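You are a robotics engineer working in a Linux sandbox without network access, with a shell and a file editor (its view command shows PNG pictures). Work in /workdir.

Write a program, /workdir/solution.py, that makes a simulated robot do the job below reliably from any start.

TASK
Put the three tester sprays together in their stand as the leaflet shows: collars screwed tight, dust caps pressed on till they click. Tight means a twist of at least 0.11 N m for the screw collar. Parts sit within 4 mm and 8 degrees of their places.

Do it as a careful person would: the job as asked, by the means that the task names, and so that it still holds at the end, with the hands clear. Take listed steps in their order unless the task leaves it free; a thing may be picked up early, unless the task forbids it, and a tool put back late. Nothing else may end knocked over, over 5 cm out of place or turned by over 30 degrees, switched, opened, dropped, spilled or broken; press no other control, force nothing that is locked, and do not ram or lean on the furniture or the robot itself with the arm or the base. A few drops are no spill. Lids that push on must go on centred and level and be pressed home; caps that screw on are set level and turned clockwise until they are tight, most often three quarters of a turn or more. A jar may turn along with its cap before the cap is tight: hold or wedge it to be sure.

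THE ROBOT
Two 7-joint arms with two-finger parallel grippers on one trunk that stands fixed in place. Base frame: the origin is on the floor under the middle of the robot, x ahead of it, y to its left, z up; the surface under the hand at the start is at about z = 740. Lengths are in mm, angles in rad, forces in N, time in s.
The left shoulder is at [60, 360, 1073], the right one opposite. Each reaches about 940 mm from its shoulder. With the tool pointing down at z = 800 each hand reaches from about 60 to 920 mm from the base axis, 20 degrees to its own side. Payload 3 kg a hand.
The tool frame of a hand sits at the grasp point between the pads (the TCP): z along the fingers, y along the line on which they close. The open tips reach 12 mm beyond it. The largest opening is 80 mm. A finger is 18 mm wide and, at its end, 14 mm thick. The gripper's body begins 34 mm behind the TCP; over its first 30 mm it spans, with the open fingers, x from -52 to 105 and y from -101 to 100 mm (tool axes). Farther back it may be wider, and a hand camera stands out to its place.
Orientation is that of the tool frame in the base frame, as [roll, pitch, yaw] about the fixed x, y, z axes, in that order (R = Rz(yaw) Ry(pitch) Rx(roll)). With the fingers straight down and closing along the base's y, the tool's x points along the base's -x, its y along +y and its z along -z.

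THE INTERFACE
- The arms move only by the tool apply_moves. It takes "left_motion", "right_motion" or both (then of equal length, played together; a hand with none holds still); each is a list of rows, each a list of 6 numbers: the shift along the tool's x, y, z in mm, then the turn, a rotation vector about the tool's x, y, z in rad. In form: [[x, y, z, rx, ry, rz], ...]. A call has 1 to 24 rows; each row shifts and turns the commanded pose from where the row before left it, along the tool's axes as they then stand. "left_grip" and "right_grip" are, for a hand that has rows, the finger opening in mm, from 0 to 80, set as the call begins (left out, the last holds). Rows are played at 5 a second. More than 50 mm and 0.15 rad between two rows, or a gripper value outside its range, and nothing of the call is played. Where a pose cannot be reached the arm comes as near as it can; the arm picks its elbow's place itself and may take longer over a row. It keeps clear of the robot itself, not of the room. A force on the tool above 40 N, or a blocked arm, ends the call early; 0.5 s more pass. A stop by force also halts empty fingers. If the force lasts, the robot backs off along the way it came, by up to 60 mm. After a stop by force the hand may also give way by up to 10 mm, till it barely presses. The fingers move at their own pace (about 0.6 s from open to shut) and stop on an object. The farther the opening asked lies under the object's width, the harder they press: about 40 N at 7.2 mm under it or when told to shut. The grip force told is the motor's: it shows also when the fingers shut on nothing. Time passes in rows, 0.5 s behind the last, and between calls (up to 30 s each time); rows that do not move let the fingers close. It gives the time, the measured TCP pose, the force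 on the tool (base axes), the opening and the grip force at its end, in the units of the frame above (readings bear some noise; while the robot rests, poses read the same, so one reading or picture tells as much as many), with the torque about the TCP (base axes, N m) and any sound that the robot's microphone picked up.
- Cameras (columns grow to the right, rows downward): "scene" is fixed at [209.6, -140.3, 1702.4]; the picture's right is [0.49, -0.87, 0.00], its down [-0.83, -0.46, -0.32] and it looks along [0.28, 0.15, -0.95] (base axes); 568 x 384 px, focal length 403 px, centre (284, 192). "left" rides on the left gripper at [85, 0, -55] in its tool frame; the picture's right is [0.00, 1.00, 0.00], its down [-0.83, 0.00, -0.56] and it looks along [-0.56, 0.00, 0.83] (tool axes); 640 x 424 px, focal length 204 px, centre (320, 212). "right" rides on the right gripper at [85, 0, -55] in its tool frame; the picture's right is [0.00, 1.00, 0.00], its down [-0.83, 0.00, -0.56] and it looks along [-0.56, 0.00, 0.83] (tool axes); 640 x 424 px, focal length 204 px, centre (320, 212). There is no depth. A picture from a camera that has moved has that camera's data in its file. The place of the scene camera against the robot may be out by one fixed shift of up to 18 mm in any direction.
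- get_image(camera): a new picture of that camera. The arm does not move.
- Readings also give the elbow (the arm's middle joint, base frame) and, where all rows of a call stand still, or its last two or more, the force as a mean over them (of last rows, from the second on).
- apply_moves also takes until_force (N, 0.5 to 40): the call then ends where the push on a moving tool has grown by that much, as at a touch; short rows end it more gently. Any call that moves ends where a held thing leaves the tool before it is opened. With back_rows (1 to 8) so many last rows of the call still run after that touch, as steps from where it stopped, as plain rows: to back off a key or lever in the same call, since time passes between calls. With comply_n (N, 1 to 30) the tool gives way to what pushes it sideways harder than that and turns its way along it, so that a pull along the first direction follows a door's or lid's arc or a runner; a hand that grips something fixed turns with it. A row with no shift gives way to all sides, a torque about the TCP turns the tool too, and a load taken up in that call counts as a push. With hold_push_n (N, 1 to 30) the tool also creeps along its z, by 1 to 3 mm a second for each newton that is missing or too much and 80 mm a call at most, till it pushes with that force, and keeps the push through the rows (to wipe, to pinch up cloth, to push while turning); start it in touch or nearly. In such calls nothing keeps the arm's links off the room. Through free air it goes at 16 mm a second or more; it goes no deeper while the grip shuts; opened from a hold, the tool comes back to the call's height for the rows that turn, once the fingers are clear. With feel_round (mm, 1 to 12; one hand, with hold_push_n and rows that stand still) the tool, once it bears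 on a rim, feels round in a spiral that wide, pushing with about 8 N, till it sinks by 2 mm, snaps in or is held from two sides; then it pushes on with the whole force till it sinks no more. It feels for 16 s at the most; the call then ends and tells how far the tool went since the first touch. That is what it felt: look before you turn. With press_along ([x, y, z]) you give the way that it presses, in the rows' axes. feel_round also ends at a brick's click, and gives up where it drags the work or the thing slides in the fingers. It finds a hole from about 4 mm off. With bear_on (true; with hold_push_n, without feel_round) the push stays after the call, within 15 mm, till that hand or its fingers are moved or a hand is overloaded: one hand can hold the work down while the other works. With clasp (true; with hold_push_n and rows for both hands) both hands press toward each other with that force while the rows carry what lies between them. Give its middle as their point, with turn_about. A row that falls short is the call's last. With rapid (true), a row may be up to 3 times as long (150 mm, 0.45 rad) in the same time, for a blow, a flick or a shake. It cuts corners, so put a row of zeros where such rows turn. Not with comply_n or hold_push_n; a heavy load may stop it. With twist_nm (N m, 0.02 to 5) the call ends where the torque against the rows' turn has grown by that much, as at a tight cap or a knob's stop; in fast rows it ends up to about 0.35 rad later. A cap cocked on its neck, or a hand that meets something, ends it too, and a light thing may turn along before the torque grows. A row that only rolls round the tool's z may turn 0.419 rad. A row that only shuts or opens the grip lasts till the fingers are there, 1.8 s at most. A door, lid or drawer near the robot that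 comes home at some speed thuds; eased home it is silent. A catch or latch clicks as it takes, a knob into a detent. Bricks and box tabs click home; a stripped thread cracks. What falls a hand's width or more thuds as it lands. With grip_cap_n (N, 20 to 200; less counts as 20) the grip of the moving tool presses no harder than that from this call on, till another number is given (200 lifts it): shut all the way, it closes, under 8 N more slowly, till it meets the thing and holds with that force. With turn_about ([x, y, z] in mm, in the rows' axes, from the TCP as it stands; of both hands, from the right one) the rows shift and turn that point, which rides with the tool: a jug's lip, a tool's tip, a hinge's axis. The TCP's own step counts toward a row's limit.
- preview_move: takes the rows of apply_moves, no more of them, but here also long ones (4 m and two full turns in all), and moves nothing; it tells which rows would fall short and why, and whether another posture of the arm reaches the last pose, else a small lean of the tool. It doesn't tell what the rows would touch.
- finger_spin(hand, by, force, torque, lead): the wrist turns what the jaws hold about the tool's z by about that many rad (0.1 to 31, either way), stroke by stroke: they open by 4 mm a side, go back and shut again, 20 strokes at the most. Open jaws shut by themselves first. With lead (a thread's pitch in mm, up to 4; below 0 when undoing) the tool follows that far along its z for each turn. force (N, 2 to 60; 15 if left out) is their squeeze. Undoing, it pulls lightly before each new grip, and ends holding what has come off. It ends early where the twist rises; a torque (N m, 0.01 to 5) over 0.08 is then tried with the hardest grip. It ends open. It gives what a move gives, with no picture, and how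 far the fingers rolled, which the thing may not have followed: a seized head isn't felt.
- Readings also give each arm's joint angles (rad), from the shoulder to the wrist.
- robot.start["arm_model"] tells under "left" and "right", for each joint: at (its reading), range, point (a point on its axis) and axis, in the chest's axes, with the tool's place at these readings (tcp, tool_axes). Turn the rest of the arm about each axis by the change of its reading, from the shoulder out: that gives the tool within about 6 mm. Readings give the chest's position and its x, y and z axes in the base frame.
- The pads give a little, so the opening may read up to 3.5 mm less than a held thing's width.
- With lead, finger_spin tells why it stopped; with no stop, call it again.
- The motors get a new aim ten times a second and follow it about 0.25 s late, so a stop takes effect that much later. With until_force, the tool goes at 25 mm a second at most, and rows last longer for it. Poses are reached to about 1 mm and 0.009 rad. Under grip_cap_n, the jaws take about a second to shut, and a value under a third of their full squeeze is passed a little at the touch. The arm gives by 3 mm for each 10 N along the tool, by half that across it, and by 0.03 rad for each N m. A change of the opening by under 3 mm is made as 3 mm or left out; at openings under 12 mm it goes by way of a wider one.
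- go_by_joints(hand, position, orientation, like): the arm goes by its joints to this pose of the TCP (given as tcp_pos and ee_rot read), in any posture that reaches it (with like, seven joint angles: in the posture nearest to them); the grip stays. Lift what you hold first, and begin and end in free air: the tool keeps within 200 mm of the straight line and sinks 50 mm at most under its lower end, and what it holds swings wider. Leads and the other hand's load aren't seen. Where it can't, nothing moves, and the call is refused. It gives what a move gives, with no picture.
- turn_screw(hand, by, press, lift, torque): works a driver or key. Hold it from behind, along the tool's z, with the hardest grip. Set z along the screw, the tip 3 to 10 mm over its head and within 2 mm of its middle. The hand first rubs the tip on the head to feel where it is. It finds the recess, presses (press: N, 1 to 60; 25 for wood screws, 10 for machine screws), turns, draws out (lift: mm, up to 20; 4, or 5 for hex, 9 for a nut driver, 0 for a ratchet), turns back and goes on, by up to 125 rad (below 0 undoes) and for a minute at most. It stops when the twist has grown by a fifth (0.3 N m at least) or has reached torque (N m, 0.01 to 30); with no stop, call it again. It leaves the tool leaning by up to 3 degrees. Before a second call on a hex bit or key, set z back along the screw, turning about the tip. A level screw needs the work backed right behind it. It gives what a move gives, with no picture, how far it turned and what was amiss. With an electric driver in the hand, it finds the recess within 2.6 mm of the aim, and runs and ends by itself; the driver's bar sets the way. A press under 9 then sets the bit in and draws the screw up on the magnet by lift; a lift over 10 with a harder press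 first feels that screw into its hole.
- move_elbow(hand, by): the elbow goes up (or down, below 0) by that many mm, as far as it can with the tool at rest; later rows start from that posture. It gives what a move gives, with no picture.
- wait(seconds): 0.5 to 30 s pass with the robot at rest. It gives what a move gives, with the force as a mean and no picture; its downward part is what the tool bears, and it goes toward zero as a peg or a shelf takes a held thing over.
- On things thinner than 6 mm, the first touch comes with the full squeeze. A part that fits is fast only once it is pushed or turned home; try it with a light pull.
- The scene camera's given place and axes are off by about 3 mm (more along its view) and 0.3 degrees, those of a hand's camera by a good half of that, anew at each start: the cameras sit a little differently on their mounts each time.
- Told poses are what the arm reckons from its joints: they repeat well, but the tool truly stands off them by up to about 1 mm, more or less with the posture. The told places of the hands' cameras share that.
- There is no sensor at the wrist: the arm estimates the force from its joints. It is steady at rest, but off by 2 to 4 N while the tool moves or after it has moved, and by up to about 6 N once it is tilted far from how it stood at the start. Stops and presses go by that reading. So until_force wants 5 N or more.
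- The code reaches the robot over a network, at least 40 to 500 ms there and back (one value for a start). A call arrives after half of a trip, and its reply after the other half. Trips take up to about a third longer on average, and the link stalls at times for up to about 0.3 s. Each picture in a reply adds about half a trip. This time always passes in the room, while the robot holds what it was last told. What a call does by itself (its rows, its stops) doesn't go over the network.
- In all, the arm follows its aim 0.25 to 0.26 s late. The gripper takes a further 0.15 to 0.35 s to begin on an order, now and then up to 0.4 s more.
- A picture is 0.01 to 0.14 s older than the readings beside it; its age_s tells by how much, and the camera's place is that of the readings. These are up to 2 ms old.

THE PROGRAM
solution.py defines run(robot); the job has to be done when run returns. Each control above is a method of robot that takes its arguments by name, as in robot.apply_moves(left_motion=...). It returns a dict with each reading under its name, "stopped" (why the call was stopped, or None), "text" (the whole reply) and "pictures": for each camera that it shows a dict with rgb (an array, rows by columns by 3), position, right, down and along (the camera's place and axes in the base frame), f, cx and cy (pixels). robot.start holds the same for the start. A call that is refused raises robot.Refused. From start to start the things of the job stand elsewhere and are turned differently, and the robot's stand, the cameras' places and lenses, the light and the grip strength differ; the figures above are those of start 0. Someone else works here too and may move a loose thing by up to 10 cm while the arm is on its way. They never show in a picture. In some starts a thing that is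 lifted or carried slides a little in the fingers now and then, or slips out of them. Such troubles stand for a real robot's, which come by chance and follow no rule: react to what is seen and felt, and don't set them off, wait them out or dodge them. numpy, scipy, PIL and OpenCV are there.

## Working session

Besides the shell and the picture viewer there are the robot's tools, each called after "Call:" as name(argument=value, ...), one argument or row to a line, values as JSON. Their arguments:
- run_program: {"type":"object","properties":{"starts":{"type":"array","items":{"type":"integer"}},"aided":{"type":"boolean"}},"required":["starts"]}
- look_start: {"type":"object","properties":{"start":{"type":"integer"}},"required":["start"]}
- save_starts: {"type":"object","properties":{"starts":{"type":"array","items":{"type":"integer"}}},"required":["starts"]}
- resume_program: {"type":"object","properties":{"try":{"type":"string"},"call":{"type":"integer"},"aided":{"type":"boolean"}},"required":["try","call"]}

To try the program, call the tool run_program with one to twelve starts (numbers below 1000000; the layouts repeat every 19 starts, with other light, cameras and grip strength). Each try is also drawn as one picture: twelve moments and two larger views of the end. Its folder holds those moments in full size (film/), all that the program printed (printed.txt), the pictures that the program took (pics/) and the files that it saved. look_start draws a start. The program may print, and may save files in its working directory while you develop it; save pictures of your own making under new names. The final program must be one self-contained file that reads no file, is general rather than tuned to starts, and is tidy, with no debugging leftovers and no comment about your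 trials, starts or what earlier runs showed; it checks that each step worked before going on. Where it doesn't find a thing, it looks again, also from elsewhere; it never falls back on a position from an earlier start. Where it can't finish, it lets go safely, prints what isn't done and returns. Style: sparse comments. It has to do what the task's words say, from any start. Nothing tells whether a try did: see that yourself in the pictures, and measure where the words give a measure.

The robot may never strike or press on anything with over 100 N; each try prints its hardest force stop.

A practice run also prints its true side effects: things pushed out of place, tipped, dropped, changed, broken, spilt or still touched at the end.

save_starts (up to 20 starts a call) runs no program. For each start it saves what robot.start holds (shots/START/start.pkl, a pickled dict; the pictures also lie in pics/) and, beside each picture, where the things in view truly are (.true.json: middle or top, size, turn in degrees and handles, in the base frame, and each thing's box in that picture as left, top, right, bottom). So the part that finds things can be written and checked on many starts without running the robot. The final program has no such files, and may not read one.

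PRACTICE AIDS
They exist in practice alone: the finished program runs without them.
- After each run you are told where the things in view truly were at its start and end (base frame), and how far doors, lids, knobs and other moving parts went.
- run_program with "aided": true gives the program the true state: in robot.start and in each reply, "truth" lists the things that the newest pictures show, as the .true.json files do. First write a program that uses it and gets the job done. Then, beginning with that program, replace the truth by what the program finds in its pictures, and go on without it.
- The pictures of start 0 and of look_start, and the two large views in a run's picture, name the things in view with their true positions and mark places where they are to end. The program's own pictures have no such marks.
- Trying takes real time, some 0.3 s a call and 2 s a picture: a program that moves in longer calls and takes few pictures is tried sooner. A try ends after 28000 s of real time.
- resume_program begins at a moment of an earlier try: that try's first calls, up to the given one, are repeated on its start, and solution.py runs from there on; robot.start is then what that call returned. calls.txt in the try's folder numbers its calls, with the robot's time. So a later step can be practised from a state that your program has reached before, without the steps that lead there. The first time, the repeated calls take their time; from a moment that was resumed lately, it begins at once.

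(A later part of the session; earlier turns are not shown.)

View /workdir/v/m0.png

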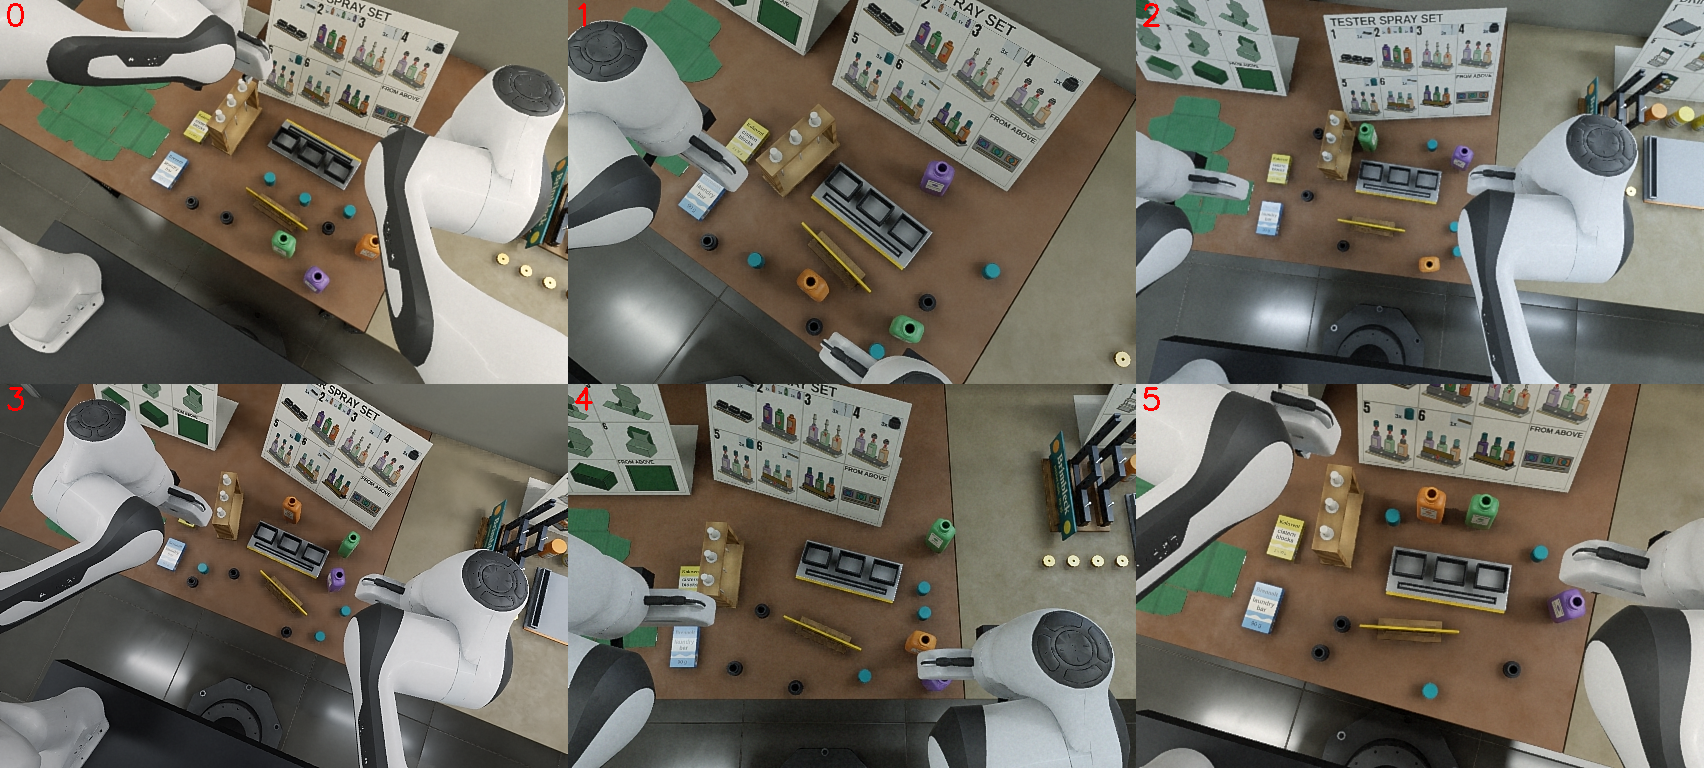

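View /workdir/v/m1.png

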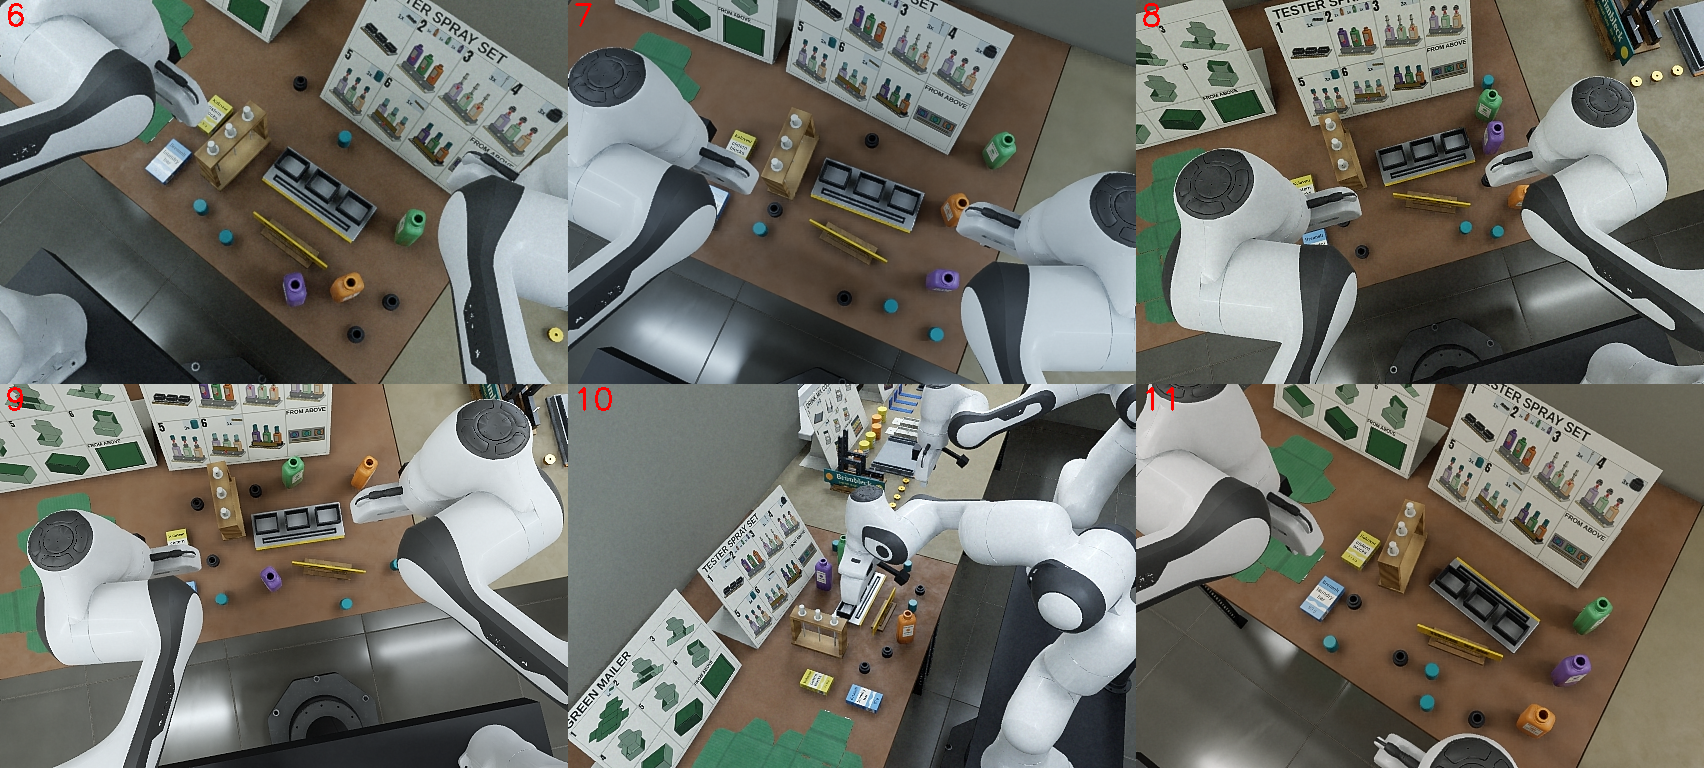

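View /workdir/v/m2.png

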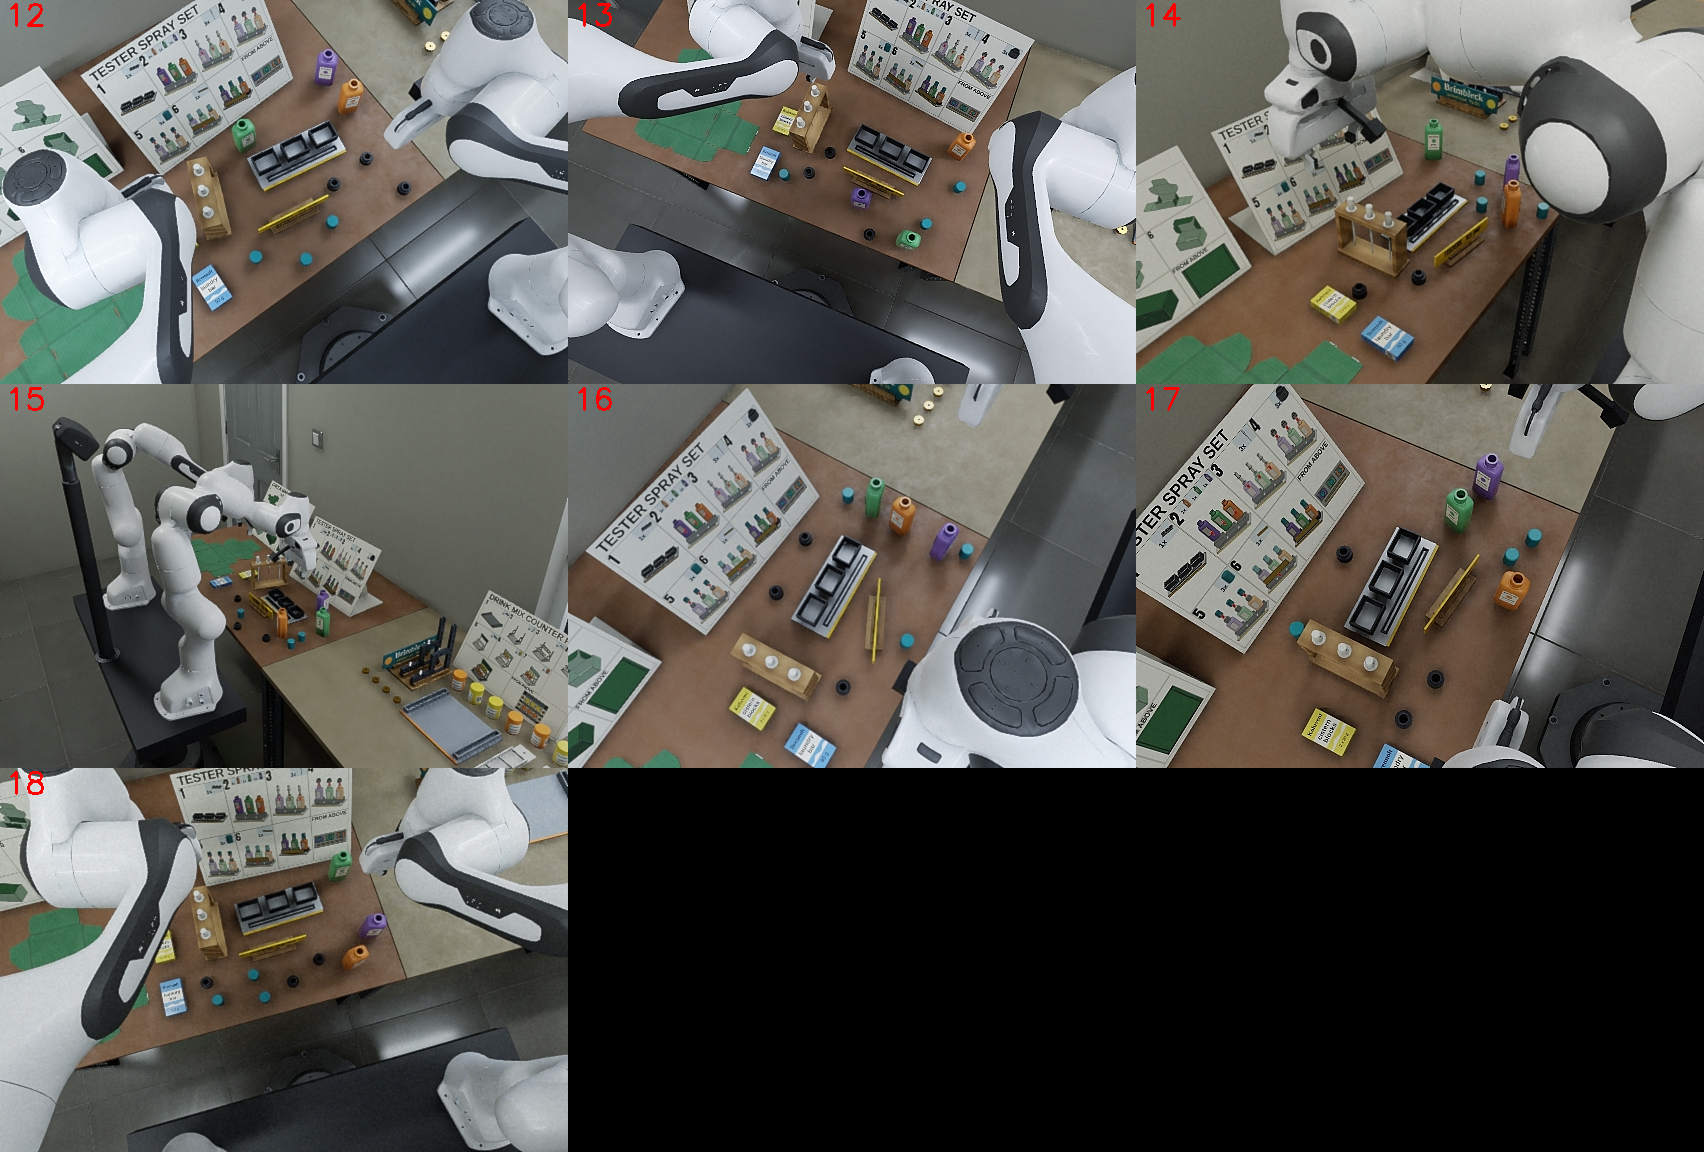

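```bash
cd /workdir; cat > lay.py <<'E'
import pickle, numpy as np, json
short={'dust cap':'cap','screw collar':'col','green spray bottle':'G','orange spray bottle':'O','purple spray bottle':'P','pump holder':'hold','tester sign':'sign','tester stand':'STAND','mist pump':'pump'}
for s in range(19):
    th={}
    for c in ['scene','left','right']:
        for t in json.load(open(f'shots/{s}/pics/000_{c}.true.json'))['things']:
            if 'size' not in t:
                if s==7: print(t)
                continue
            th[(t['name'],tuple(t['centre']))]=t
    d=pickle.load(open(f'shots/{s}/start.pkl','rb'))
    o=[]
    for k in sorted(th):
        t=th[k]
        if t['name'] in short and t['name']!='mist pump':
            n=short[t['name']]
            o.append(f"{n}({t['centre'][0]:.0f},{t['centre'][1]:.0f}"+(f",{t['yaw']:.0f})" if n not in('cap','col') else ')'))
    z={t['foot_top_z'][0] for t in th.values() if t['name']=='tester stand'}
    print(s,z,d['chest position'],d['pictures']['left']['f'],' '.join(o))
E
python3 lay.py
```

```text
0 {740.0} [0.1, 0.1, 1073.0] 204.0 cap(506,-23) cap(510,79) cap(531,-133) G(376,-37,-89) O(466,-211,98) hold(601,232,-91) P(341,-138,78) col(364,218) col(373,122) col(471,-107) sign(446,23,-96) STAND(631,16,87)
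1 {740.0} [0.1, -0.0, 1072.8] 204.0 cap(512,-178) cap(517,100) cap(753,-273) G(571,-198,100) O(540,-20,-94) hold(729,152,-100) P(836,-94,-75) col(482,-61) col(494,198) col(638,-207) sign(606,-22,-100) STAND(717,-26,-94)
2 {740.0} [-0.0, 0.1, 1073.0] 204.0 cap(482,-255) cap(546,-240) cap(769,-154) G(758,23,175) O(440,-182,-79) P(731,-237,-109) col(460,53) col(584,174) col(767,174) sign(522,-18,-92) STAND(655,-72,-92)
3 {740.0} [-0.1, 0.0, 1073.0] 204.0 cap(496,-175) cap(554,208) cap(588,-217) G(765,-160,164) O(804,30,-99) hold(742,205,-75) P(655,-160,27) col(473,-84) col(507,224) col(574,121) sign(571,-36,-112) STAND(702,2,-93)
4 {740.0} [0.1, -0.1, 1073.0] 204.0 cap(447,-124) cap(582,-256) cap(638,-257) G(750,-293,-131) O(512,-240,71) hold(677,187,-93) P(441,-273,-49) col(423,22) col(463,154) col(589,102) sign(536,-34,-113) STAND(682,-91,-105)
5 {740.0} [0.1, 0.1, 1073.0] 204.0 cap(345,-27) cap(642,127) cap(646,-163) G(685,-35,93) O(673,59,90) hold(602,218,-83) P(554,-225,30) col(357,186) col(419,163) col(421,-164) sign(442,38,-78) STAND(554,-9,-84)
6 {740.0} [-0.0, 0.1, 1073.2] 204.0 cap(409,211) cap(425,293) cap(731,154) G(642,-64,-157) O(472,-36,150) hold(558,313,-93) P(408,38,51) col(420,-102) col(511,-120) col(783,314) sign(481,107,-89) STAND(602,125,-88)
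7 {740.0} [0.1, 0.1, 1073.1] 204.0 cap(454,-121) cap(470,-18) cap(508,292) G(855,-108,44) O(697,-68,40) hold(672,292,-88) P(553,-92,-74) col(448,74) col(560,284) col(787,153) sign(555,111,-95) STAND(669,115,-88)
8 {740.0} [-0.1, -0.0, 1072.9] 204.0 cap(436,-196) cap(466,-129) cap(804,-292) G(727,-263,-140) O(494,-272,-108) P(648,-250,-13) col(478,117) col(562,142) col(563,-217) sign(548,-70,-114) STAND(662,-88,-90)
9 {740.0} [-0.1, -0.0, 1073.2] 204.0 cap(481,-72) cap(546,228) cap(555,-217) G(823,-1,116) O(791,-175,133) P(569,98,26) col(647,236) col(800,252) col(808,99) sign(576,-45,-108) STAND(699,9,-92)
10 {740.0} [-0.1, -0.0, 1073.0] 204.0 cap(435,-43) cap(503,-205) cap(763,-209) G(710,-153,97) O(421,77,-146) hold(647,188,-89) P(729,-30,178) col(434,-122) col(452,147) col(494,222) sign(507,18,-92) STAND(604,-31,-91)
11 {740.0} [-0.0, 0.1, 1072.9] 204.0 cap(537,287) cap(543,58) cap(601,84) G(865,-132,-27) O(618,-130,93) hold(786,275,-77) P(739,-144,133) col(571,-38) col(591,153) col(640,305) sign(678,68,-78) STAND(789,71,81)
12 {740.0} [-0.1, 0.0, 1073.0] 204.0 cap(388,6) cap(423,-95) cap(458,96) G(708,-43,88) O(644,-313,-111) hold(621,112,-110) P(742,-312,46) col(390,-290) col(496,-157) col(503,-262) sign(489,-31,-98) STAND(610,-129,-98)
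13 {740.0} [0.0, -0.1, 1073.0] 204.0 cap(448,149) cap(465,-266) cap(599,-318) G(400,-232,-89) O(699,-281,75) hold(616,137,-90) P(456,-78,-83) col(382,-134) col(481,89) col(559,58) sign(519,-90,-93) STAND(620,-102,-96)
14 {740.0} [0.1, -0.0, 1073.1] 204.0 cap(432,-245) cap(564,-177) cap(626,-272) G(795,-299,-144) O(487,-177,130) hold(676,109,-85) P(537,-273,116) col(553,104) col(630,207) col(771,15) sign(527,-26,-98) STAND(655,-66,-91)
15 {740.0} [-0.0, -0.2, 1072.9] 204.0 cap(375,-13) cap(450,-292) cap(508,-274) G(599,-279,108) O(460,-207,69) hold(595,152,-105) P(670,-170,-162) col(328,-80) col(390,-206) col(417,106) sign(466,-14,-86) STAND(556,-46,-89)
16 {740.0} [-0.0, 0.0, 1073.2] 204.0 cap(483,-122) cap(499,133) cap(793,-106) G(725,-114,-76) O(648,-106,169) hold(694,322,-86) P(536,-99,85) col(565,284) col(802,187) col(819,42) sign(577,129,-64) STAND(699,102,-87)
17 {740.0} [0.1, 0.0, 1073.0] 204.0 cap(516,-187) cap(541,-128) cap(840,183) G(670,-157,-20) O(514,-49,1) P(649,-252,168) col(572,151) col(592,239) col(840,8) sign(612,-5,-99) STAND(725,23,-89)
18 {740.0} [-0.1, -0.1, 1072.9] 204.0 cap(396,87) cap(420,204) cap(461,100) G(681,-197,-93) O(429,-160,-81) hold(612,181,-92) P(496,-229,-103) col(419,6) col(459,-77) col(475,224) sign(520,33,-89) STAND(628,-12,-87)
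```

```bash
cd /workdir; cat > base_explore.py <<'E'
import numpy as np, pickle, time
from scipy.spatial.transform import Rotation as Rot
DOWN=np.diag([-1.,1,-1])
def Rz(a): return Rot.from_euler('z',a).as_matrix()
def ori(yaw=0,pitch=0):
    return Rz(np.radians(yaw))@Rot.from_euler('y',-np.radians(pitch)).as_matrix()@DOWN
class X:
    def __init__(s,robot):
        s.r=robot; s.last=robot.start; s.n=0; s.shots=[]
        s.cmd={h:s.pose(h) for h in('left','right')}
    def pose(s,h):
        return np.array(s.last[h+'_tcp_pos']),Rot.from_euler('xyz',s.last[h+'_ee_rot']).as_matrix()
    def go(s,h,p,R=None,step=40,grip=None,**k):
        p0,R0=s.cmd[h]; p=np.array(p,float)
        if R is None: R=R0
        rv=Rot.from_matrix(R0.T@R).as_rotvec()
        n=max(1,int(np.ceil(np.linalg.norm(p-p0)/step)),int(np.ceil(np.linalg.norm(rv)/0.14)))
        rows=[];Rc=R0
        for i in range(n):
            rows.append(list(Rc.T@(p-p0)/n)+list(rv/n)); Rc=Rc@Rot.from_rotvec(rv/n).as_matrix()
        for i in range(0,n,24):
            a={h+'_motion':[[float(x) for x in r] for r in rows[i:i+24]]}
            if grip is not None: a[h+'_grip']=grip
            t=time.time()
            s.last=s.r.apply_moves(**a,**k)
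            if s.last['stopped']: break
        s.cmd[h]=(p,R) if not s.last['stopped'] else s.pose(h)
        print(h,'go',np.round(p,1),'->',s.last[h+'_tcp_pos'],s.last[h+'_ee_rot'],'F',s.last[h+'_contact_force'],'open',s.last[h+'_opening'],s.last['stopped'],list(s.last.get('pictures',{})),round(time.time()-t,2))
        return s.last
    def cam(s,h,target,dist,yaw,pitch):
        R=ori(yaw,pitch); along=R@np.array([-.562,0,.827])
        c=np.array(target,float)-along*dist
        return c-R@np.array([85,0,-55.]),R
    def shot(s,h,name):
        r=s.r.get_image(camera=h)
        p=r['pictures'][h]
        pickle.dump(dict(p,truth=r.get('truth'),tcp=s.pose(h) if h!='scene' else None),open(name+'.pkl','wb'))
        return p
E
cat base_explore.py > solution.py; cat >> solution.py <<'E'
def run(robot):
    x=X(robot)
    print(robot.start.keys())
    print(robot.start.get('truth'))
    r=x.go('left',[450,350,1100])
    print(r['text']); print(r.keys())
    x.go('right',[650,-60,1050],ori(0,25)); x.shot('right','leaf0')
    x.go('right',[760,-80,1000],ori(0,25)); x.shot('right','leaf1')
    x.go('right',[760,90,1000],ori(0,25)); x.shot('right','leaf2')
    x.go('right',[740,90,900],ori(0,25)); x.shot('right','leaf3')
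    x.go('right',[740,-80,900],ori(0,25)); x.shot('right','leaf4')
    x.go('right',[631,16,900],ori(0,0)); x.shot('right','stand0')
    x.go('right',[631,16,820],ori(0,0)); x.shot('right','stand1')
    x.go('right',[631,16,1000],ori(0,0))
    x.shot('scene','sc')
E
```

```text
(no output)
```

Call:
run_program(
  starts=[0],
  aided=true,
)

```text
start 0: the program ran to its end; ended at 19 s after 17 calls; force stops 0; side effects: none; picture: runs/003_start0/film.png
truly, at the start (base frame, mm): tester stand middle [631.0, 16.0, 758.0], turned 87.0 degrees; purple spray bottle middle [341.0, -138.0, 799.0], turned 78.0 degrees; mist pump middle [553.0, 233.0, 823.0], turned -91.0 degrees; green spray bottle middle [376.0, -37.0, 799.0], turned -89.0 degrees; mist pump middle [601.0, 232.0, 823.0], turned -91.0 degrees; orange spray bottle middle [466.0, -211.0, 799.0], turned 98.0 degrees; mist pump middle [649.0, 231.0, 823.0], turned -91.0 degrees; tester sign middle [446.0, 23.0, 767.0], turned -96.0 degrees; screw collar middle [373.0, 122.0, 752.0], turned -48.0 degrees; dust cap middle [506.0, -23.0, 756.0], turned 160.0 degrees; screw collar middle [364.0, 218.0, 752.0], turned 85.0 degrees; dust cap middle [531.0, -133.0, 756.0], turned 21.0 degrees; screw collar middle [471.0, -107.0, 752.0], turned -121.0 degrees; dust cap middle [510.0, 79.0, 756.0], turned 140.0 degrees; pump holder middle [601.0, 232.0, 801.0], turned -91.0 degrees; cistern blocks carton middle [549.0, 315.0, 749.0], turned -90.0 degrees
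truly, at the end (base frame, mm): tester stand middle [631.0, 16.0, 758.0], turned 87.0 degrees; purple spray bottle middle [341.0, -138.0, 799.0], turned 78.0 degrees; mist pump middle [553.0, 233.0, 823.0], turned -91.0 degrees; green spray bottle middle [376.0, -37.0, 799.0], turned -89.0 degrees; mist pump middle [601.0, 232.0, 823.0], turned -91.0 degrees; orange spray bottle middle [466.0, -211.0, 799.0], turned 98.0 degrees; mist pump middle [649.0, 231.0, 823.0], turned -91.0 degrees; tester sign middle [446.0, 23.0, 767.0], turned -96.0 degrees; screw collar middle [373.0, 122.0, 752.0], turned -48.0 degrees; dust cap middle [506.0, -23.0, 756.0], turned 160.0 degrees; screw collar middle [364.0, 218.0, 752.0], turned 85.0 degrees; dust cap middle [531.0, -133.0, 756.0], turned 21.0 degrees; screw collar middle [471.0, -107.0, 752.0], turned -121.0 degrees; dust cap middle [510.0, 79.0, 756.0], turned 140.0 degrees; tester spray leaflet middle [840.0, 43.0, 873.0], turned -84.0 degrees; pump holder middle [601.0, 232.0, 801.0], turned -91.0 degrees
 [601.0, 232.0, 801.0], 'size': [60.0, 160.0, 122.0], 'yaw': -91.0, 'tilt': 0, 'foot_top_z': [740.0, 862.0]}, {'name': 'cistern blocks carton', 'centre': [549.0, 315.0, 749.0], 'size': [50.0, 80.0, 18.0], 'yaw': -90.0, 'tilt': 0, 'foot_top_z': [740.0, 758.0]}]
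left go [ 450.  350. 1100.] -> [451.5, 349.7, 1099.1] [3.141, 0.0, 3.14] F [0.7, -1.3, -0.3] open 80.0 None [] 1.71
time: 2.6
left_tcp_pos: [451.5, 349.7, 1099.1]
left_ee_rot: [3.141, 0.0, 3.14]
left_contact_force: [0.7, -1.3, -0.3]
left_moment: [0.09, 0.05, 0.08]
left_opening: 80.0
left_finger_force: 0.0
left_joint angles: [0.082, -0.504, -0.049, 2.499, -0.026, 1.145, 0.049]
left_elbow: [-20.2, 371.0, 1390.0]
right_tcp_pos: [528.2, -231.1, 1079.3]
right_ee_rot: [-3.141, 0.0, 3.141]
right_contact_force: [-0.2, 1.2, 3.1]
right_moment: [-0.21, -0.15, -0.01]
right_opening: 80.0
right_finger_force: 0.1
right_joint angles: [0.175, -0.19, 0.089, 2.262, 0.019, 1.07, 0.253]
right_elbow: [79.1, -349.1, 1398.8]
left joints allow a turn about the tool's z of: [4.712, -2.967]
chest position: [-0.0, 0.1, 1073.0]
chest axes: [[1.0, 0.0, 0.0001], [0.0, 1.0, 0.0], [-0.0001, 0.0, 1.0]]
dict_keys(['stopped', 'text', 'time', 'left_tcp_pos', 'left_ee_rot', 'left_contact_force', 'left_moment', 'left_opening', 'left_finger_force', 'left_joint angles', 'left_elbow', 'right_tcp_pos', 'right_ee_rot', 'right_contact_force', 'right_moment', 'right_opening', 'right_finger_force', 'right_joint angles', 'right_elbow', "left joints allow a turn about the tool's z of", 'chest position', 'chest axes', 'truth', 'pictures'])
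right go [ 650.  -60. 1050.] -> [650.0, -59.8, 1050.0] [3.14, 0.431, 3.14] F [-0.2, 0.4, 0.3] open 80.0 None [] 1.65
right go [ 760.  -80. 1000.] -> [759.4, -79.7, 999.9] [3.138, 0.431, -3.14] F [1.1, 0.7, 0.6] open 80.0 None [] 1.46
right go [ 760.   90. 1000.] -> [759.5, 90.2, 999.7] [3.14, 0.433, 3.142] F [1.1, 0.6, 0.0] open 80.0 None [] 1.55
right go [740.  90. 900.] -> [740.2, 90.4, 900.3] [3.138, 0.435, 3.142] F [0.0, 0.7, -0.5] open 80.0 None [] 1.23
right go [740. -80. 900.] -> [739.4, -79.5, 899.7] [3.136, 0.434, -3.14] F [-0.3, 0.0, -0.3] open 80.0 None [] 1.49
right go [631.  16. 900.] -> [630.3, 16.0, 900.4] [-3.14, 0.004, -3.142] F [1.6, 0.6, 1.6] open 80.0 None [] 1.42
right go [631.  16. 820.] -> [631.3, 16.3, 820.6] [-3.142, 0.002, -3.142] F [1.3, 0.8, 1.5] open 80.0 None [] 1.05
right go [ 631.   16. 1000.] -> [630.7, 15.7, 999.7] [-3.142, 0.002, -3.142] F [-0.9, 1.6, 2.2] open 80.0 None [] 1.51
```

```bash
cd /workdir; find runs/003_start0 | head -70; cat runs/003_start0/calls.txt; cat > show.py <<'E'
import sys,pickle,cv2,numpy as np
# show.py out scale cols files...   (hand pictures turned upright)
out,sc,cols=sys.argv[1],float(sys.argv[2]),int(sys.argv[3])
ims=[]
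for f in sys.argv[4:]:
    crop=None
    if '@' in f: f,c=f.split('@'); crop=list(map(int,c.split(',')))
    im=pickle.load(open(f,'rb'))['rgb'][:,:,::-1] if f.endswith('pkl') else cv2.imread(f)
    if im.shape[0]==424: im=im[::-1,::-1]
    if crop: im=im[crop[1]:crop[3],crop[0]:crop[2]]
    im=cv2.resize(np.ascontiguousarray(im),None,fx=sc,fy=sc,interpolation=cv2.INTER_CUBIC)
    cv2.putText(im,f.split('/')[-1],(5,15),0,.5,(0,0,255),1)
    ims.append(im)
H=max(i.shape[0] for i in ims);W=max(i.shape[1] for i in ims)
ims=[cv2.copyMakeBorder(i,0,H-i.shape[0],0,W-i.shape[1],0) for i in ims]
while len(ims)%cols: ims.append(ims[0]*0)
cv2.imwrite(out,np.vstack([np.hstack(ims[i:i+cols]) for i in range(0,len(ims),cols)]))
E
R=runs/003_start0; python3 show.py v/a.png 1.4 2 $R/leaf1.pkl $R/leaf2.pkl $R/leaf4.pkl $R/leaf3.pkl; python3 show.py v/b.png 1.4 2 $R/stand0.pkl $R/stand1.pkl
```

```text
runs/003_start0
runs/003_start0/film
runs/003_start0/film/01_0s.png
runs/003_start0/film/07_19s.png
runs/003_start0/film/02_7s.png
runs/003_start0/film/10_19s.png
runs/003_start0/film/09_19s.png
runs/003_start0/film/05_13s.png
runs/003_start0/film/00_0s.png
runs/003_start0/film/08_19s.png
runs/003_start0/film/04_13s.png
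runs/003_start0/film/11_19s.png
runs/003_start0/film/03_7s.png
runs/003_start0/film/06_19s.png
runs/003_start0/calls.txt
runs/003_start0/solution.py
runs/003_start0/stand0.pkl
runs/003_start0/sc.pkl
runs/003_start0/leaf2.pkl
runs/003_start0/leaf1.pkl
runs/003_start0/leaf4.pkl
runs/003_start0/stand1.pkl
runs/003_start0/printed.txt
runs/003_start0/leaf0.pkl
runs/003_start0/pics
runs/003_start0/pics/020_scene.png
runs/003_start0/pics/015_right.json
runs/003_start0/pics/000_scene.png
runs/003_start0/pics/010_right.json
runs/003_start0/pics/000_left.json
runs/003_start0/pics/003_right.png
runs/003_start0/pics/015_right.png
runs/003_start0/pics/000_left.png
runs/003_start0/pics/020_scene.json
runs/003_start0/pics/000_scene.json
runs/003_start0/pics/013_right.json
runs/003_start0/pics/000_right.png
runs/003_start0/pics/006_right.json
runs/003_start0/pics/017_right.json
runs/003_start0/pics/006_right.png
runs/003_start0/pics/003_right.json
runs/003_start0/pics/008_right.json
runs/003_start0/pics/013_right.png
runs/003_start0/pics/010_right.png
runs/003_start0/pics/000_right.json
runs/003_start0/pics/008_right.png
runs/003_start0/pics/017_right.png
runs/003_start0/leaf3.pkl
runs/003_start0/film.png
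1 2.6 s apply_moves
2 4.7 s apply_moves
3 4.9 s get_image
4 6.6 s apply_moves
5 6.9 s get_image
6 8.9 s apply_moves
7 9.2 s get_image
8 10.8 s apply_moves
9 11.1 s get_image
10 12.9 s apply_moves
11 13.2 s get_image
12 14.9 s apply_moves
13 15.1 s get_image
14 16.4 s apply_moves
15 16.7 s get_image
16 18.6 s apply_moves
17 18.8 s get_image
```

View /workdir/v/a.png

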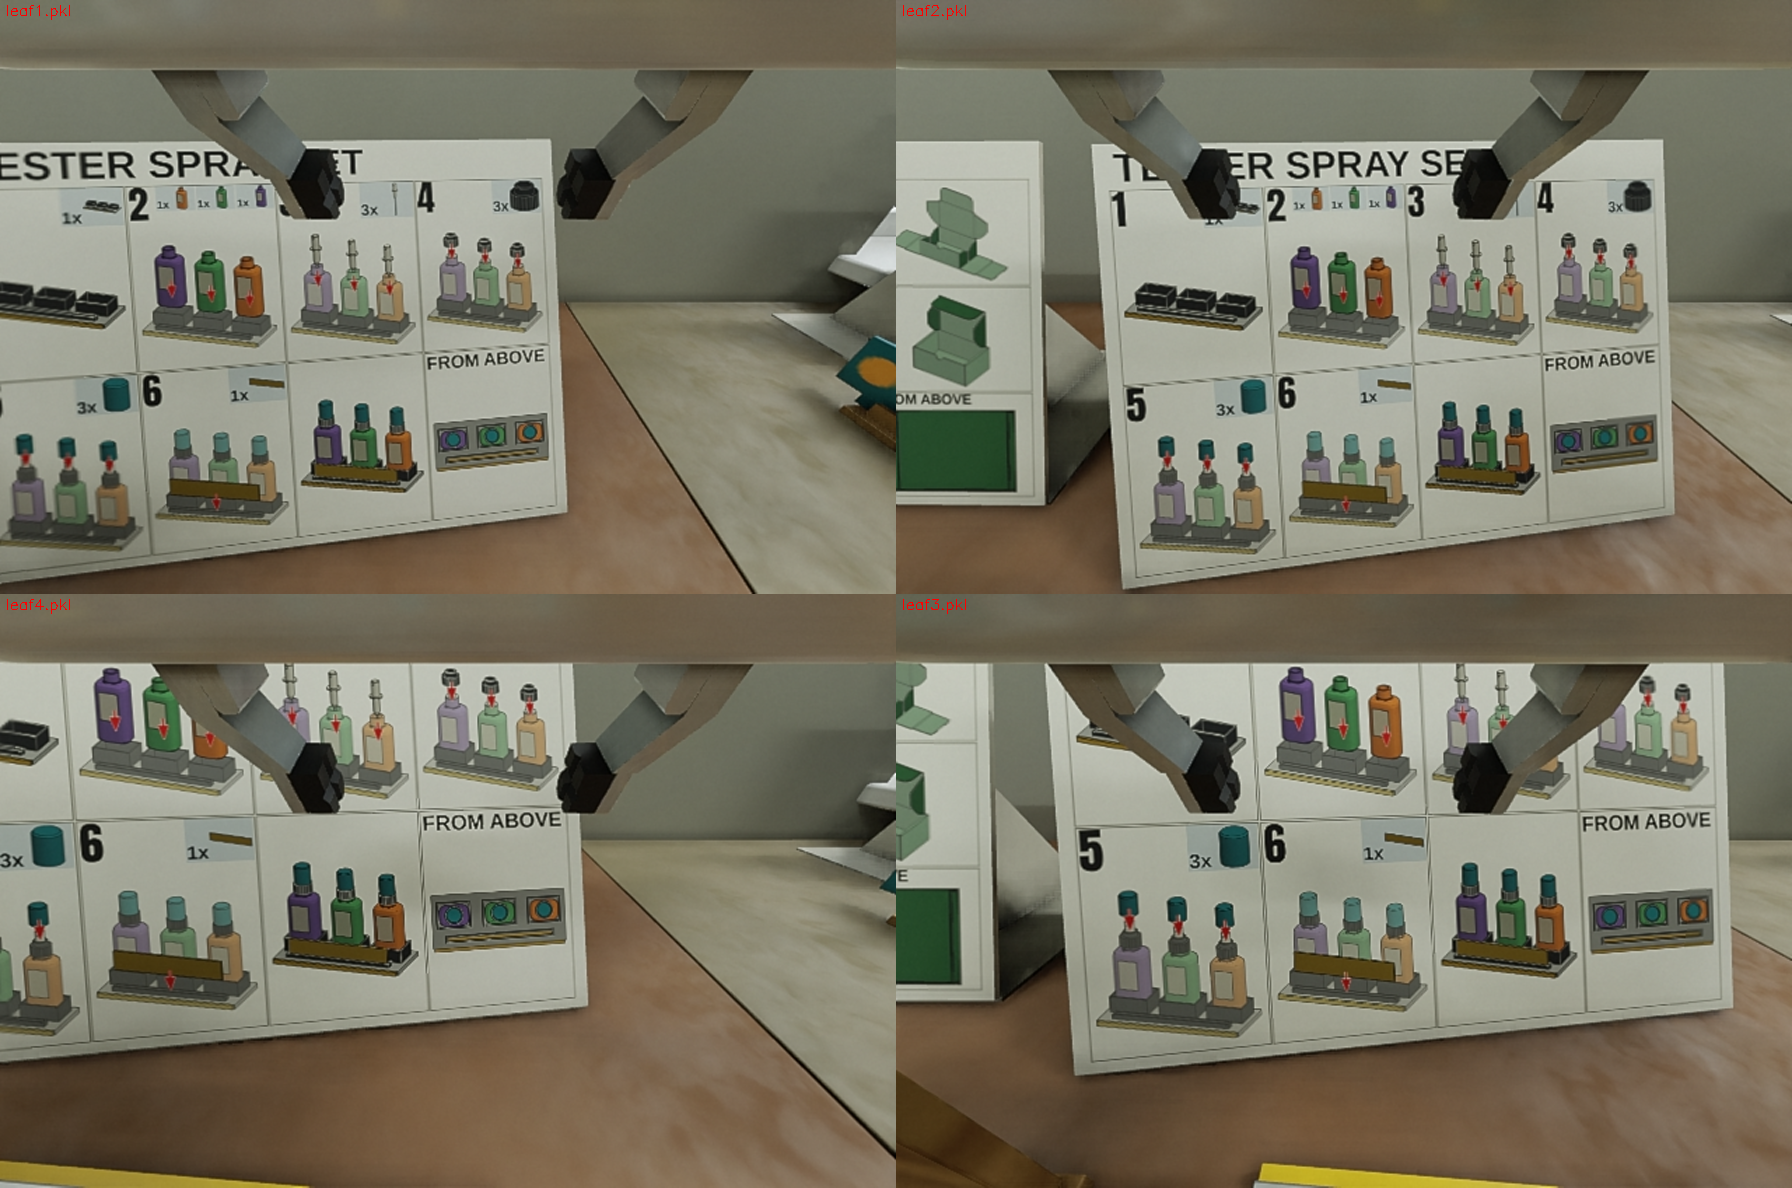

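View /workdir/v/b.png

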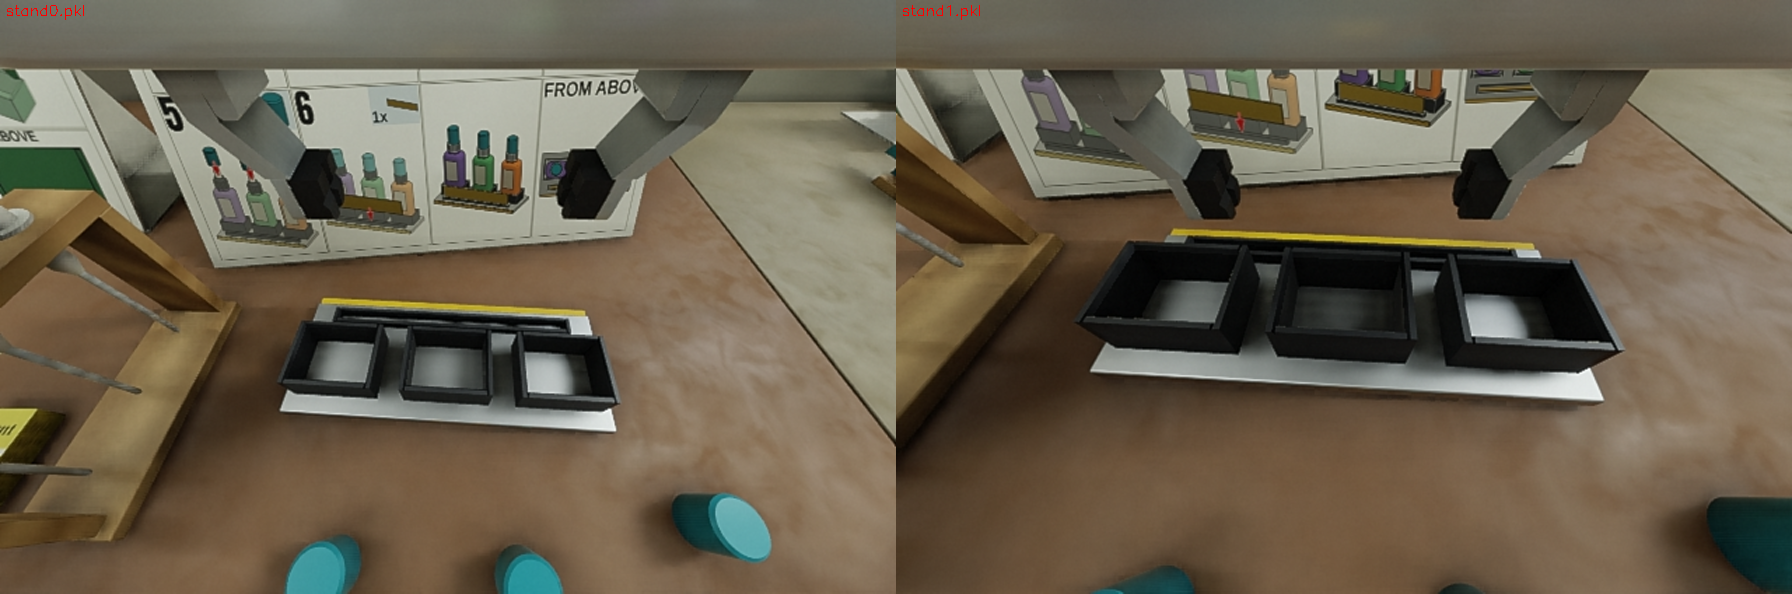

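```bash
cd /workdir; cat base_explore.py > solution.py; cat >> solution.py <<'E'
def run(robot):
    x=X(robot)
    x.go('left',[450,450,1100])
    def look(h,name,t,d,yaw,pitch):
        p,R=x.cam(h,t,d,yaw,pitch)
        p0=x.cmd[h][0]
        x.go(h,[p0[0],p0[1],1000]); x.go(h,[p[0],p[1],1000],R); x.go(h,p,R); x.shot(h,name)
    x.go('right',[520,-40,950],ori(0,0)); x.shot('right','a0')
    x.go('right',[420,-60,950],ori(0,0)); x.shot('right','a1')
    x.go('right',[340,-60,950],ori(0,0)); x.shot('right','a2')
    x.go('right',[340,-60,950],ori(-90,0)); x.shot('right','a3')
    x.go('right',[420,-80,950],ori(0,0));
    x.go('right',[420,-60,950],ori(90,0)); x.shot('right','a4')
    x.go('right',[420,-60,950],ori(150,0)); x.shot('right','a5')
    x.go('right',[466,-211,950],ori(90,0)); x.go('right',[466,-211,950],ori(0,0)); x.shot('right','a6')
    x.go('right',[466,-211,880],ori(8,0)); x.shot('right','a7')
    x.go('right',[466,-211,1050],ori(0,0));
    x.go('right',[450,-450,1050],ori(0,0));
    x.go('left',[553,233,1000],ori(0,0)); x.go('left',[553,233,915],ori(0,0)); x.shot('left','b0')
    x.go('left',[601,233,915],ori(-90,0)); x.shot('left','b1')
    x.go('left',[601,193,915],ori(-90,0)); x.shot('left','b2')
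    x.go('left',[601,233,1000],ori(0,0)); 
    x.go('left',[364,218,1000],ori(0,0)); x.go('left',[364,218,790],ori(0,0)); x.shot('left','b3')
    x.go('left',[364,218,765],ori(0,0)); x.shot('left','b4')
    x.go('left',[364,218,950],ori(0,0));
    x.go('left',[510,79,950],ori(0,0));x.go('left',[510,79,860],ori(0,0)); x.shot('left','b5')
    x.go('left',[510,79,950],ori(0,0));
    x.go('left',[446,23,950],ori(-90,0)); x.go('left',[446,40,880],ori(-90,0)); x.shot('left','b6')
    x.go('left',[446,23,950],ori(-90,0));
    x.go('left',[446,23,950],ori(-180,0)); x.shot('left','b7')
    x.go('left',[446,23,880],ori(-180,0)); x.shot('left','b8')
    x.go('left',[446,23,1000],ori(-180,0));
    x.go('left',[631,16,1000],ori(-180,0));x.go('left',[631,16,850],ori(-180,0)); x.shot('left','b9')
    x.go('left',[631,16,1000],ori(-180,0));
E
```

```text
(no output)
```

Call:
run_program(
  starts=[0],
  aided=true,
)

```text
start 0: the program ran to its end; ended at 76 s after 52 calls; force stops 0; side effects: none; picture: runs/004_start0/film.png
truly, at the start (base frame, mm): tester stand middle [631.0, 16.0, 758.0], turned 87.0 degrees; purple spray bottle middle [341.0, -138.0, 799.0], turned 78.0 degrees; mist pump middle [553.0, 233.0, 823.0], turned -91.0 degrees; green spray bottle middle [376.0, -37.0, 799.0], turned -89.0 degrees; mist pump middle [601.0, 232.0, 823.0], turned -91.0 degrees; orange spray bottle middle [466.0, -211.0, 799.0], turned 98.0 degrees; mist pump middle [649.0, 231.0, 823.0], turned -91.0 degrees; tester sign middle [446.0, 23.0, 767.0], turned -96.0 degrees; screw collar middle [373.0, 122.0, 752.0], turned -48.0 degrees; dust cap middle [506.0, -23.0, 756.0], turned 160.0 degrees; screw collar middle [364.0, 218.0, 752.0], turned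 85.0 degrees; dust cap middle [531.0, -133.0, 756.0], turned 21.0 degrees; screw collar middle [471.0, -107.0, 752.0], turned -121.0 degrees; dust cap middle [510.0, 79.0, 756.0], turned 140.0 degrees; pump holder middle [601.0, 232.0, 801.0], turned -91.0 degrees; cistern blocks carton middle [549.0, 315.0, 749.0], turned -90.0 degrees
truly, at the end (base frame, mm): tester stand middle [631.0, 16.0, 758.0], turned 87.0 degrees; purple spray bottle middle [341.0, -138.0, 799.0], turned 78.0 degrees; mist pump middle [553.0, 233.0, 823.0], turned -91.0 degrees; green spray bottle middle [376.0, -37.0, 799.0], turned -89.0 degrees; mist pump middle [601.0, 232.0, 823.0], turned -91.0 degrees; orange spray bottle middle [466.0, -211.0, 799.0], turned 98.0 degrees; mist pump middle [649.0, 231.0, 823.0], turned -91.0 degrees; tester sign middle [446.0, 23.0, 767.0], turned -96.0 degrees; screw collar middle [373.0, 122.0, 752.0], turned -48.0 degrees; dust cap middle [506.0, -23.0, 756.0], turned 160.0 degrees; screw collar middle [364.0, 218.0, 752.0], turned 85.0 degrees; dust cap middle [531.0, -133.0, 756.0], turned 21.0 degrees; screw collar middle [471.0, -107.0, 752.0], turned -121.0 degrees; dust cap middle [510.0, 79.0, 756.0], turned 140.0 degrees; tester spray leaflet middle [840.0, 43.0, 873.0], turned -84.0 degrees; pump holder middle [601.0, 232.0, 801.0], turned -91.0 degrees
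truly, parts that move: green mailer right wall top turns from 90 (shut) to 0 (open) degrees: 0 at the start, 0 to 0 on the way, 0 at the end; green mailer right outer wall turns from 90 (shut) to 0 (open) degrees: -0 at the start, -0 to -0 on the way, -0 at the end
 -> [449.3, -450.1, 1049.5] [3.135, 0.0, -3.141] F [1.5, 2.7, 1.2] open 80.0 None [] 2.25
left go [ 553.  233. 1000.] -> [553.5, 232.5, 1000.4] [3.14, 0.0, -3.141] F [0.7, 0.0, -0.7] open 80.0 None [] 1.76
left go [553. 233. 915.] -> [553.7, 232.7, 914.4] [-3.142, 0.0, -3.141] F [0.0, 0.1, 0.9] open 80.0 None [] 1.14
left go [601. 233. 915.] -> [601.7, 233.4, 914.3] [-3.14, -0.003, 1.564] F [0.5, 0.1, -1.2] open 80.0 None [] 2.83
left go [601. 193. 915.] -> [601.2, 192.9, 915.0] [-3.141, -0.003, 1.569] F [0.8, -0.1, -0.4] open 80.0 None [] 1.04
left go [ 601.  233. 1000.] -> [601.4, 233.1, 1000.7] [-3.14, 0.0, -3.136] F [0.5, 0.8, -0.5] open 80.0 None [] 3.22
left go [ 364.  218. 1000.] -> [365.2, 217.6, 1000.5] [-3.14, 0.0, -3.14] F [0.6, -0.1, -0.4] open 80.0 None [] 2.24
left go [364. 218. 790.] -> [364.5, 217.8, 790.0] [-3.14, 0.0, -3.14] F [-0.7, -0.5, -1.2] open 80.0 None [] 2.84
left go [364. 218. 765.] -> [364.5, 218.8, 764.7] [-3.14, 0.0, -3.14] F [1.9, 0.0, -0.7] open 80.0 None [] 1.07
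left go [364. 218. 950.] -> [364.2, 218.6, 949.2] [-3.14, 0.002, -3.14] F [1.5, 0.7, -0.6] open 80.0 None [] 1.61
left go [510.  79. 950.] -> [510.2, 78.7, 950.2] [3.14, -0.003, -3.14] F [-0.2, 0.7, -0.6] open 80.0 None [] 2.23
left go [510.  79. 860.] -> [510.2, 78.9, 859.3] [-3.14, 0.0, -3.14] F [0.8, -0.3, 0.3] open 80.0 None [] 1.21
left go [510.  79. 950.] -> [510.1, 78.7, 950.4] [-3.14, 0.002, -3.14] F [1.1, -0.4, -1.2] open 80.0 None [] 1.4
left go [446.  23. 950.] -> [445.9, 23.4, 949.9] [3.138, -0.002, 1.569] F [-0.3, 0.8, -0.6] open 80.0 None [] 3.18
left go [446.  40. 880.] -> [446.5, 40.1, 880.2] [3.138, -0.002, 1.572] F [0.7, 0.2, 0.1] open 80.0 None [] 1.17
left go [446.  23. 950.] -> [446.6, 23.0, 950.2] [3.138, -0.002, 1.572] F [1.1, 0.3, -1.1] open 80.0 None [] 1.15
left go [446.  23. 950.] -> [446.5, 22.8, 949.8] [3.14, -0.001, -0.004] F [-0.7, -0.9, -0.4] open 80.0 None [] 3.2
left go [446.  23. 880.] -> [445.3, 22.7, 880.0] [-3.142, -0.002, 0.002] F [1.3, 0.1, 0.3] open 80.0 None [] 1.15
left go [ 446.   23. 1000.] -> [446.2, 22.9, 999.7] [3.138, -0.003, 0.002] F [1.6, -0.4, -0.8] open 80.0 None [] 1.28
left go [ 631.   16. 1000.] -> [631.7, 15.9, 999.2] [-3.141, 0.001, 0.002] F [1.3, -0.5, -0.3] open 80.0 None [] 2.08
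left go [631.  16. 850.] -> [631.2, 15.3, 850.7] [3.14, -0.002, 0.0] F [0.8, -1.2, -0.6] open 80.0 None [] 1.35
left go [ 631.   16. 1000.] -> [630.6, 15.2, 1000.4] [3.14, -0.003, 0.002] F [1.7, -1.2, -0.6] open 80.0 None [] 1.48
```

```bash
cd /workdir; R=runs/004_start0; python3 show.py v/a.png 1 3 $R/a[0-7].pkl; python3 show.py v/b.png 1 3 $R/b[0-8].pkl
```

```text
(no output)
```

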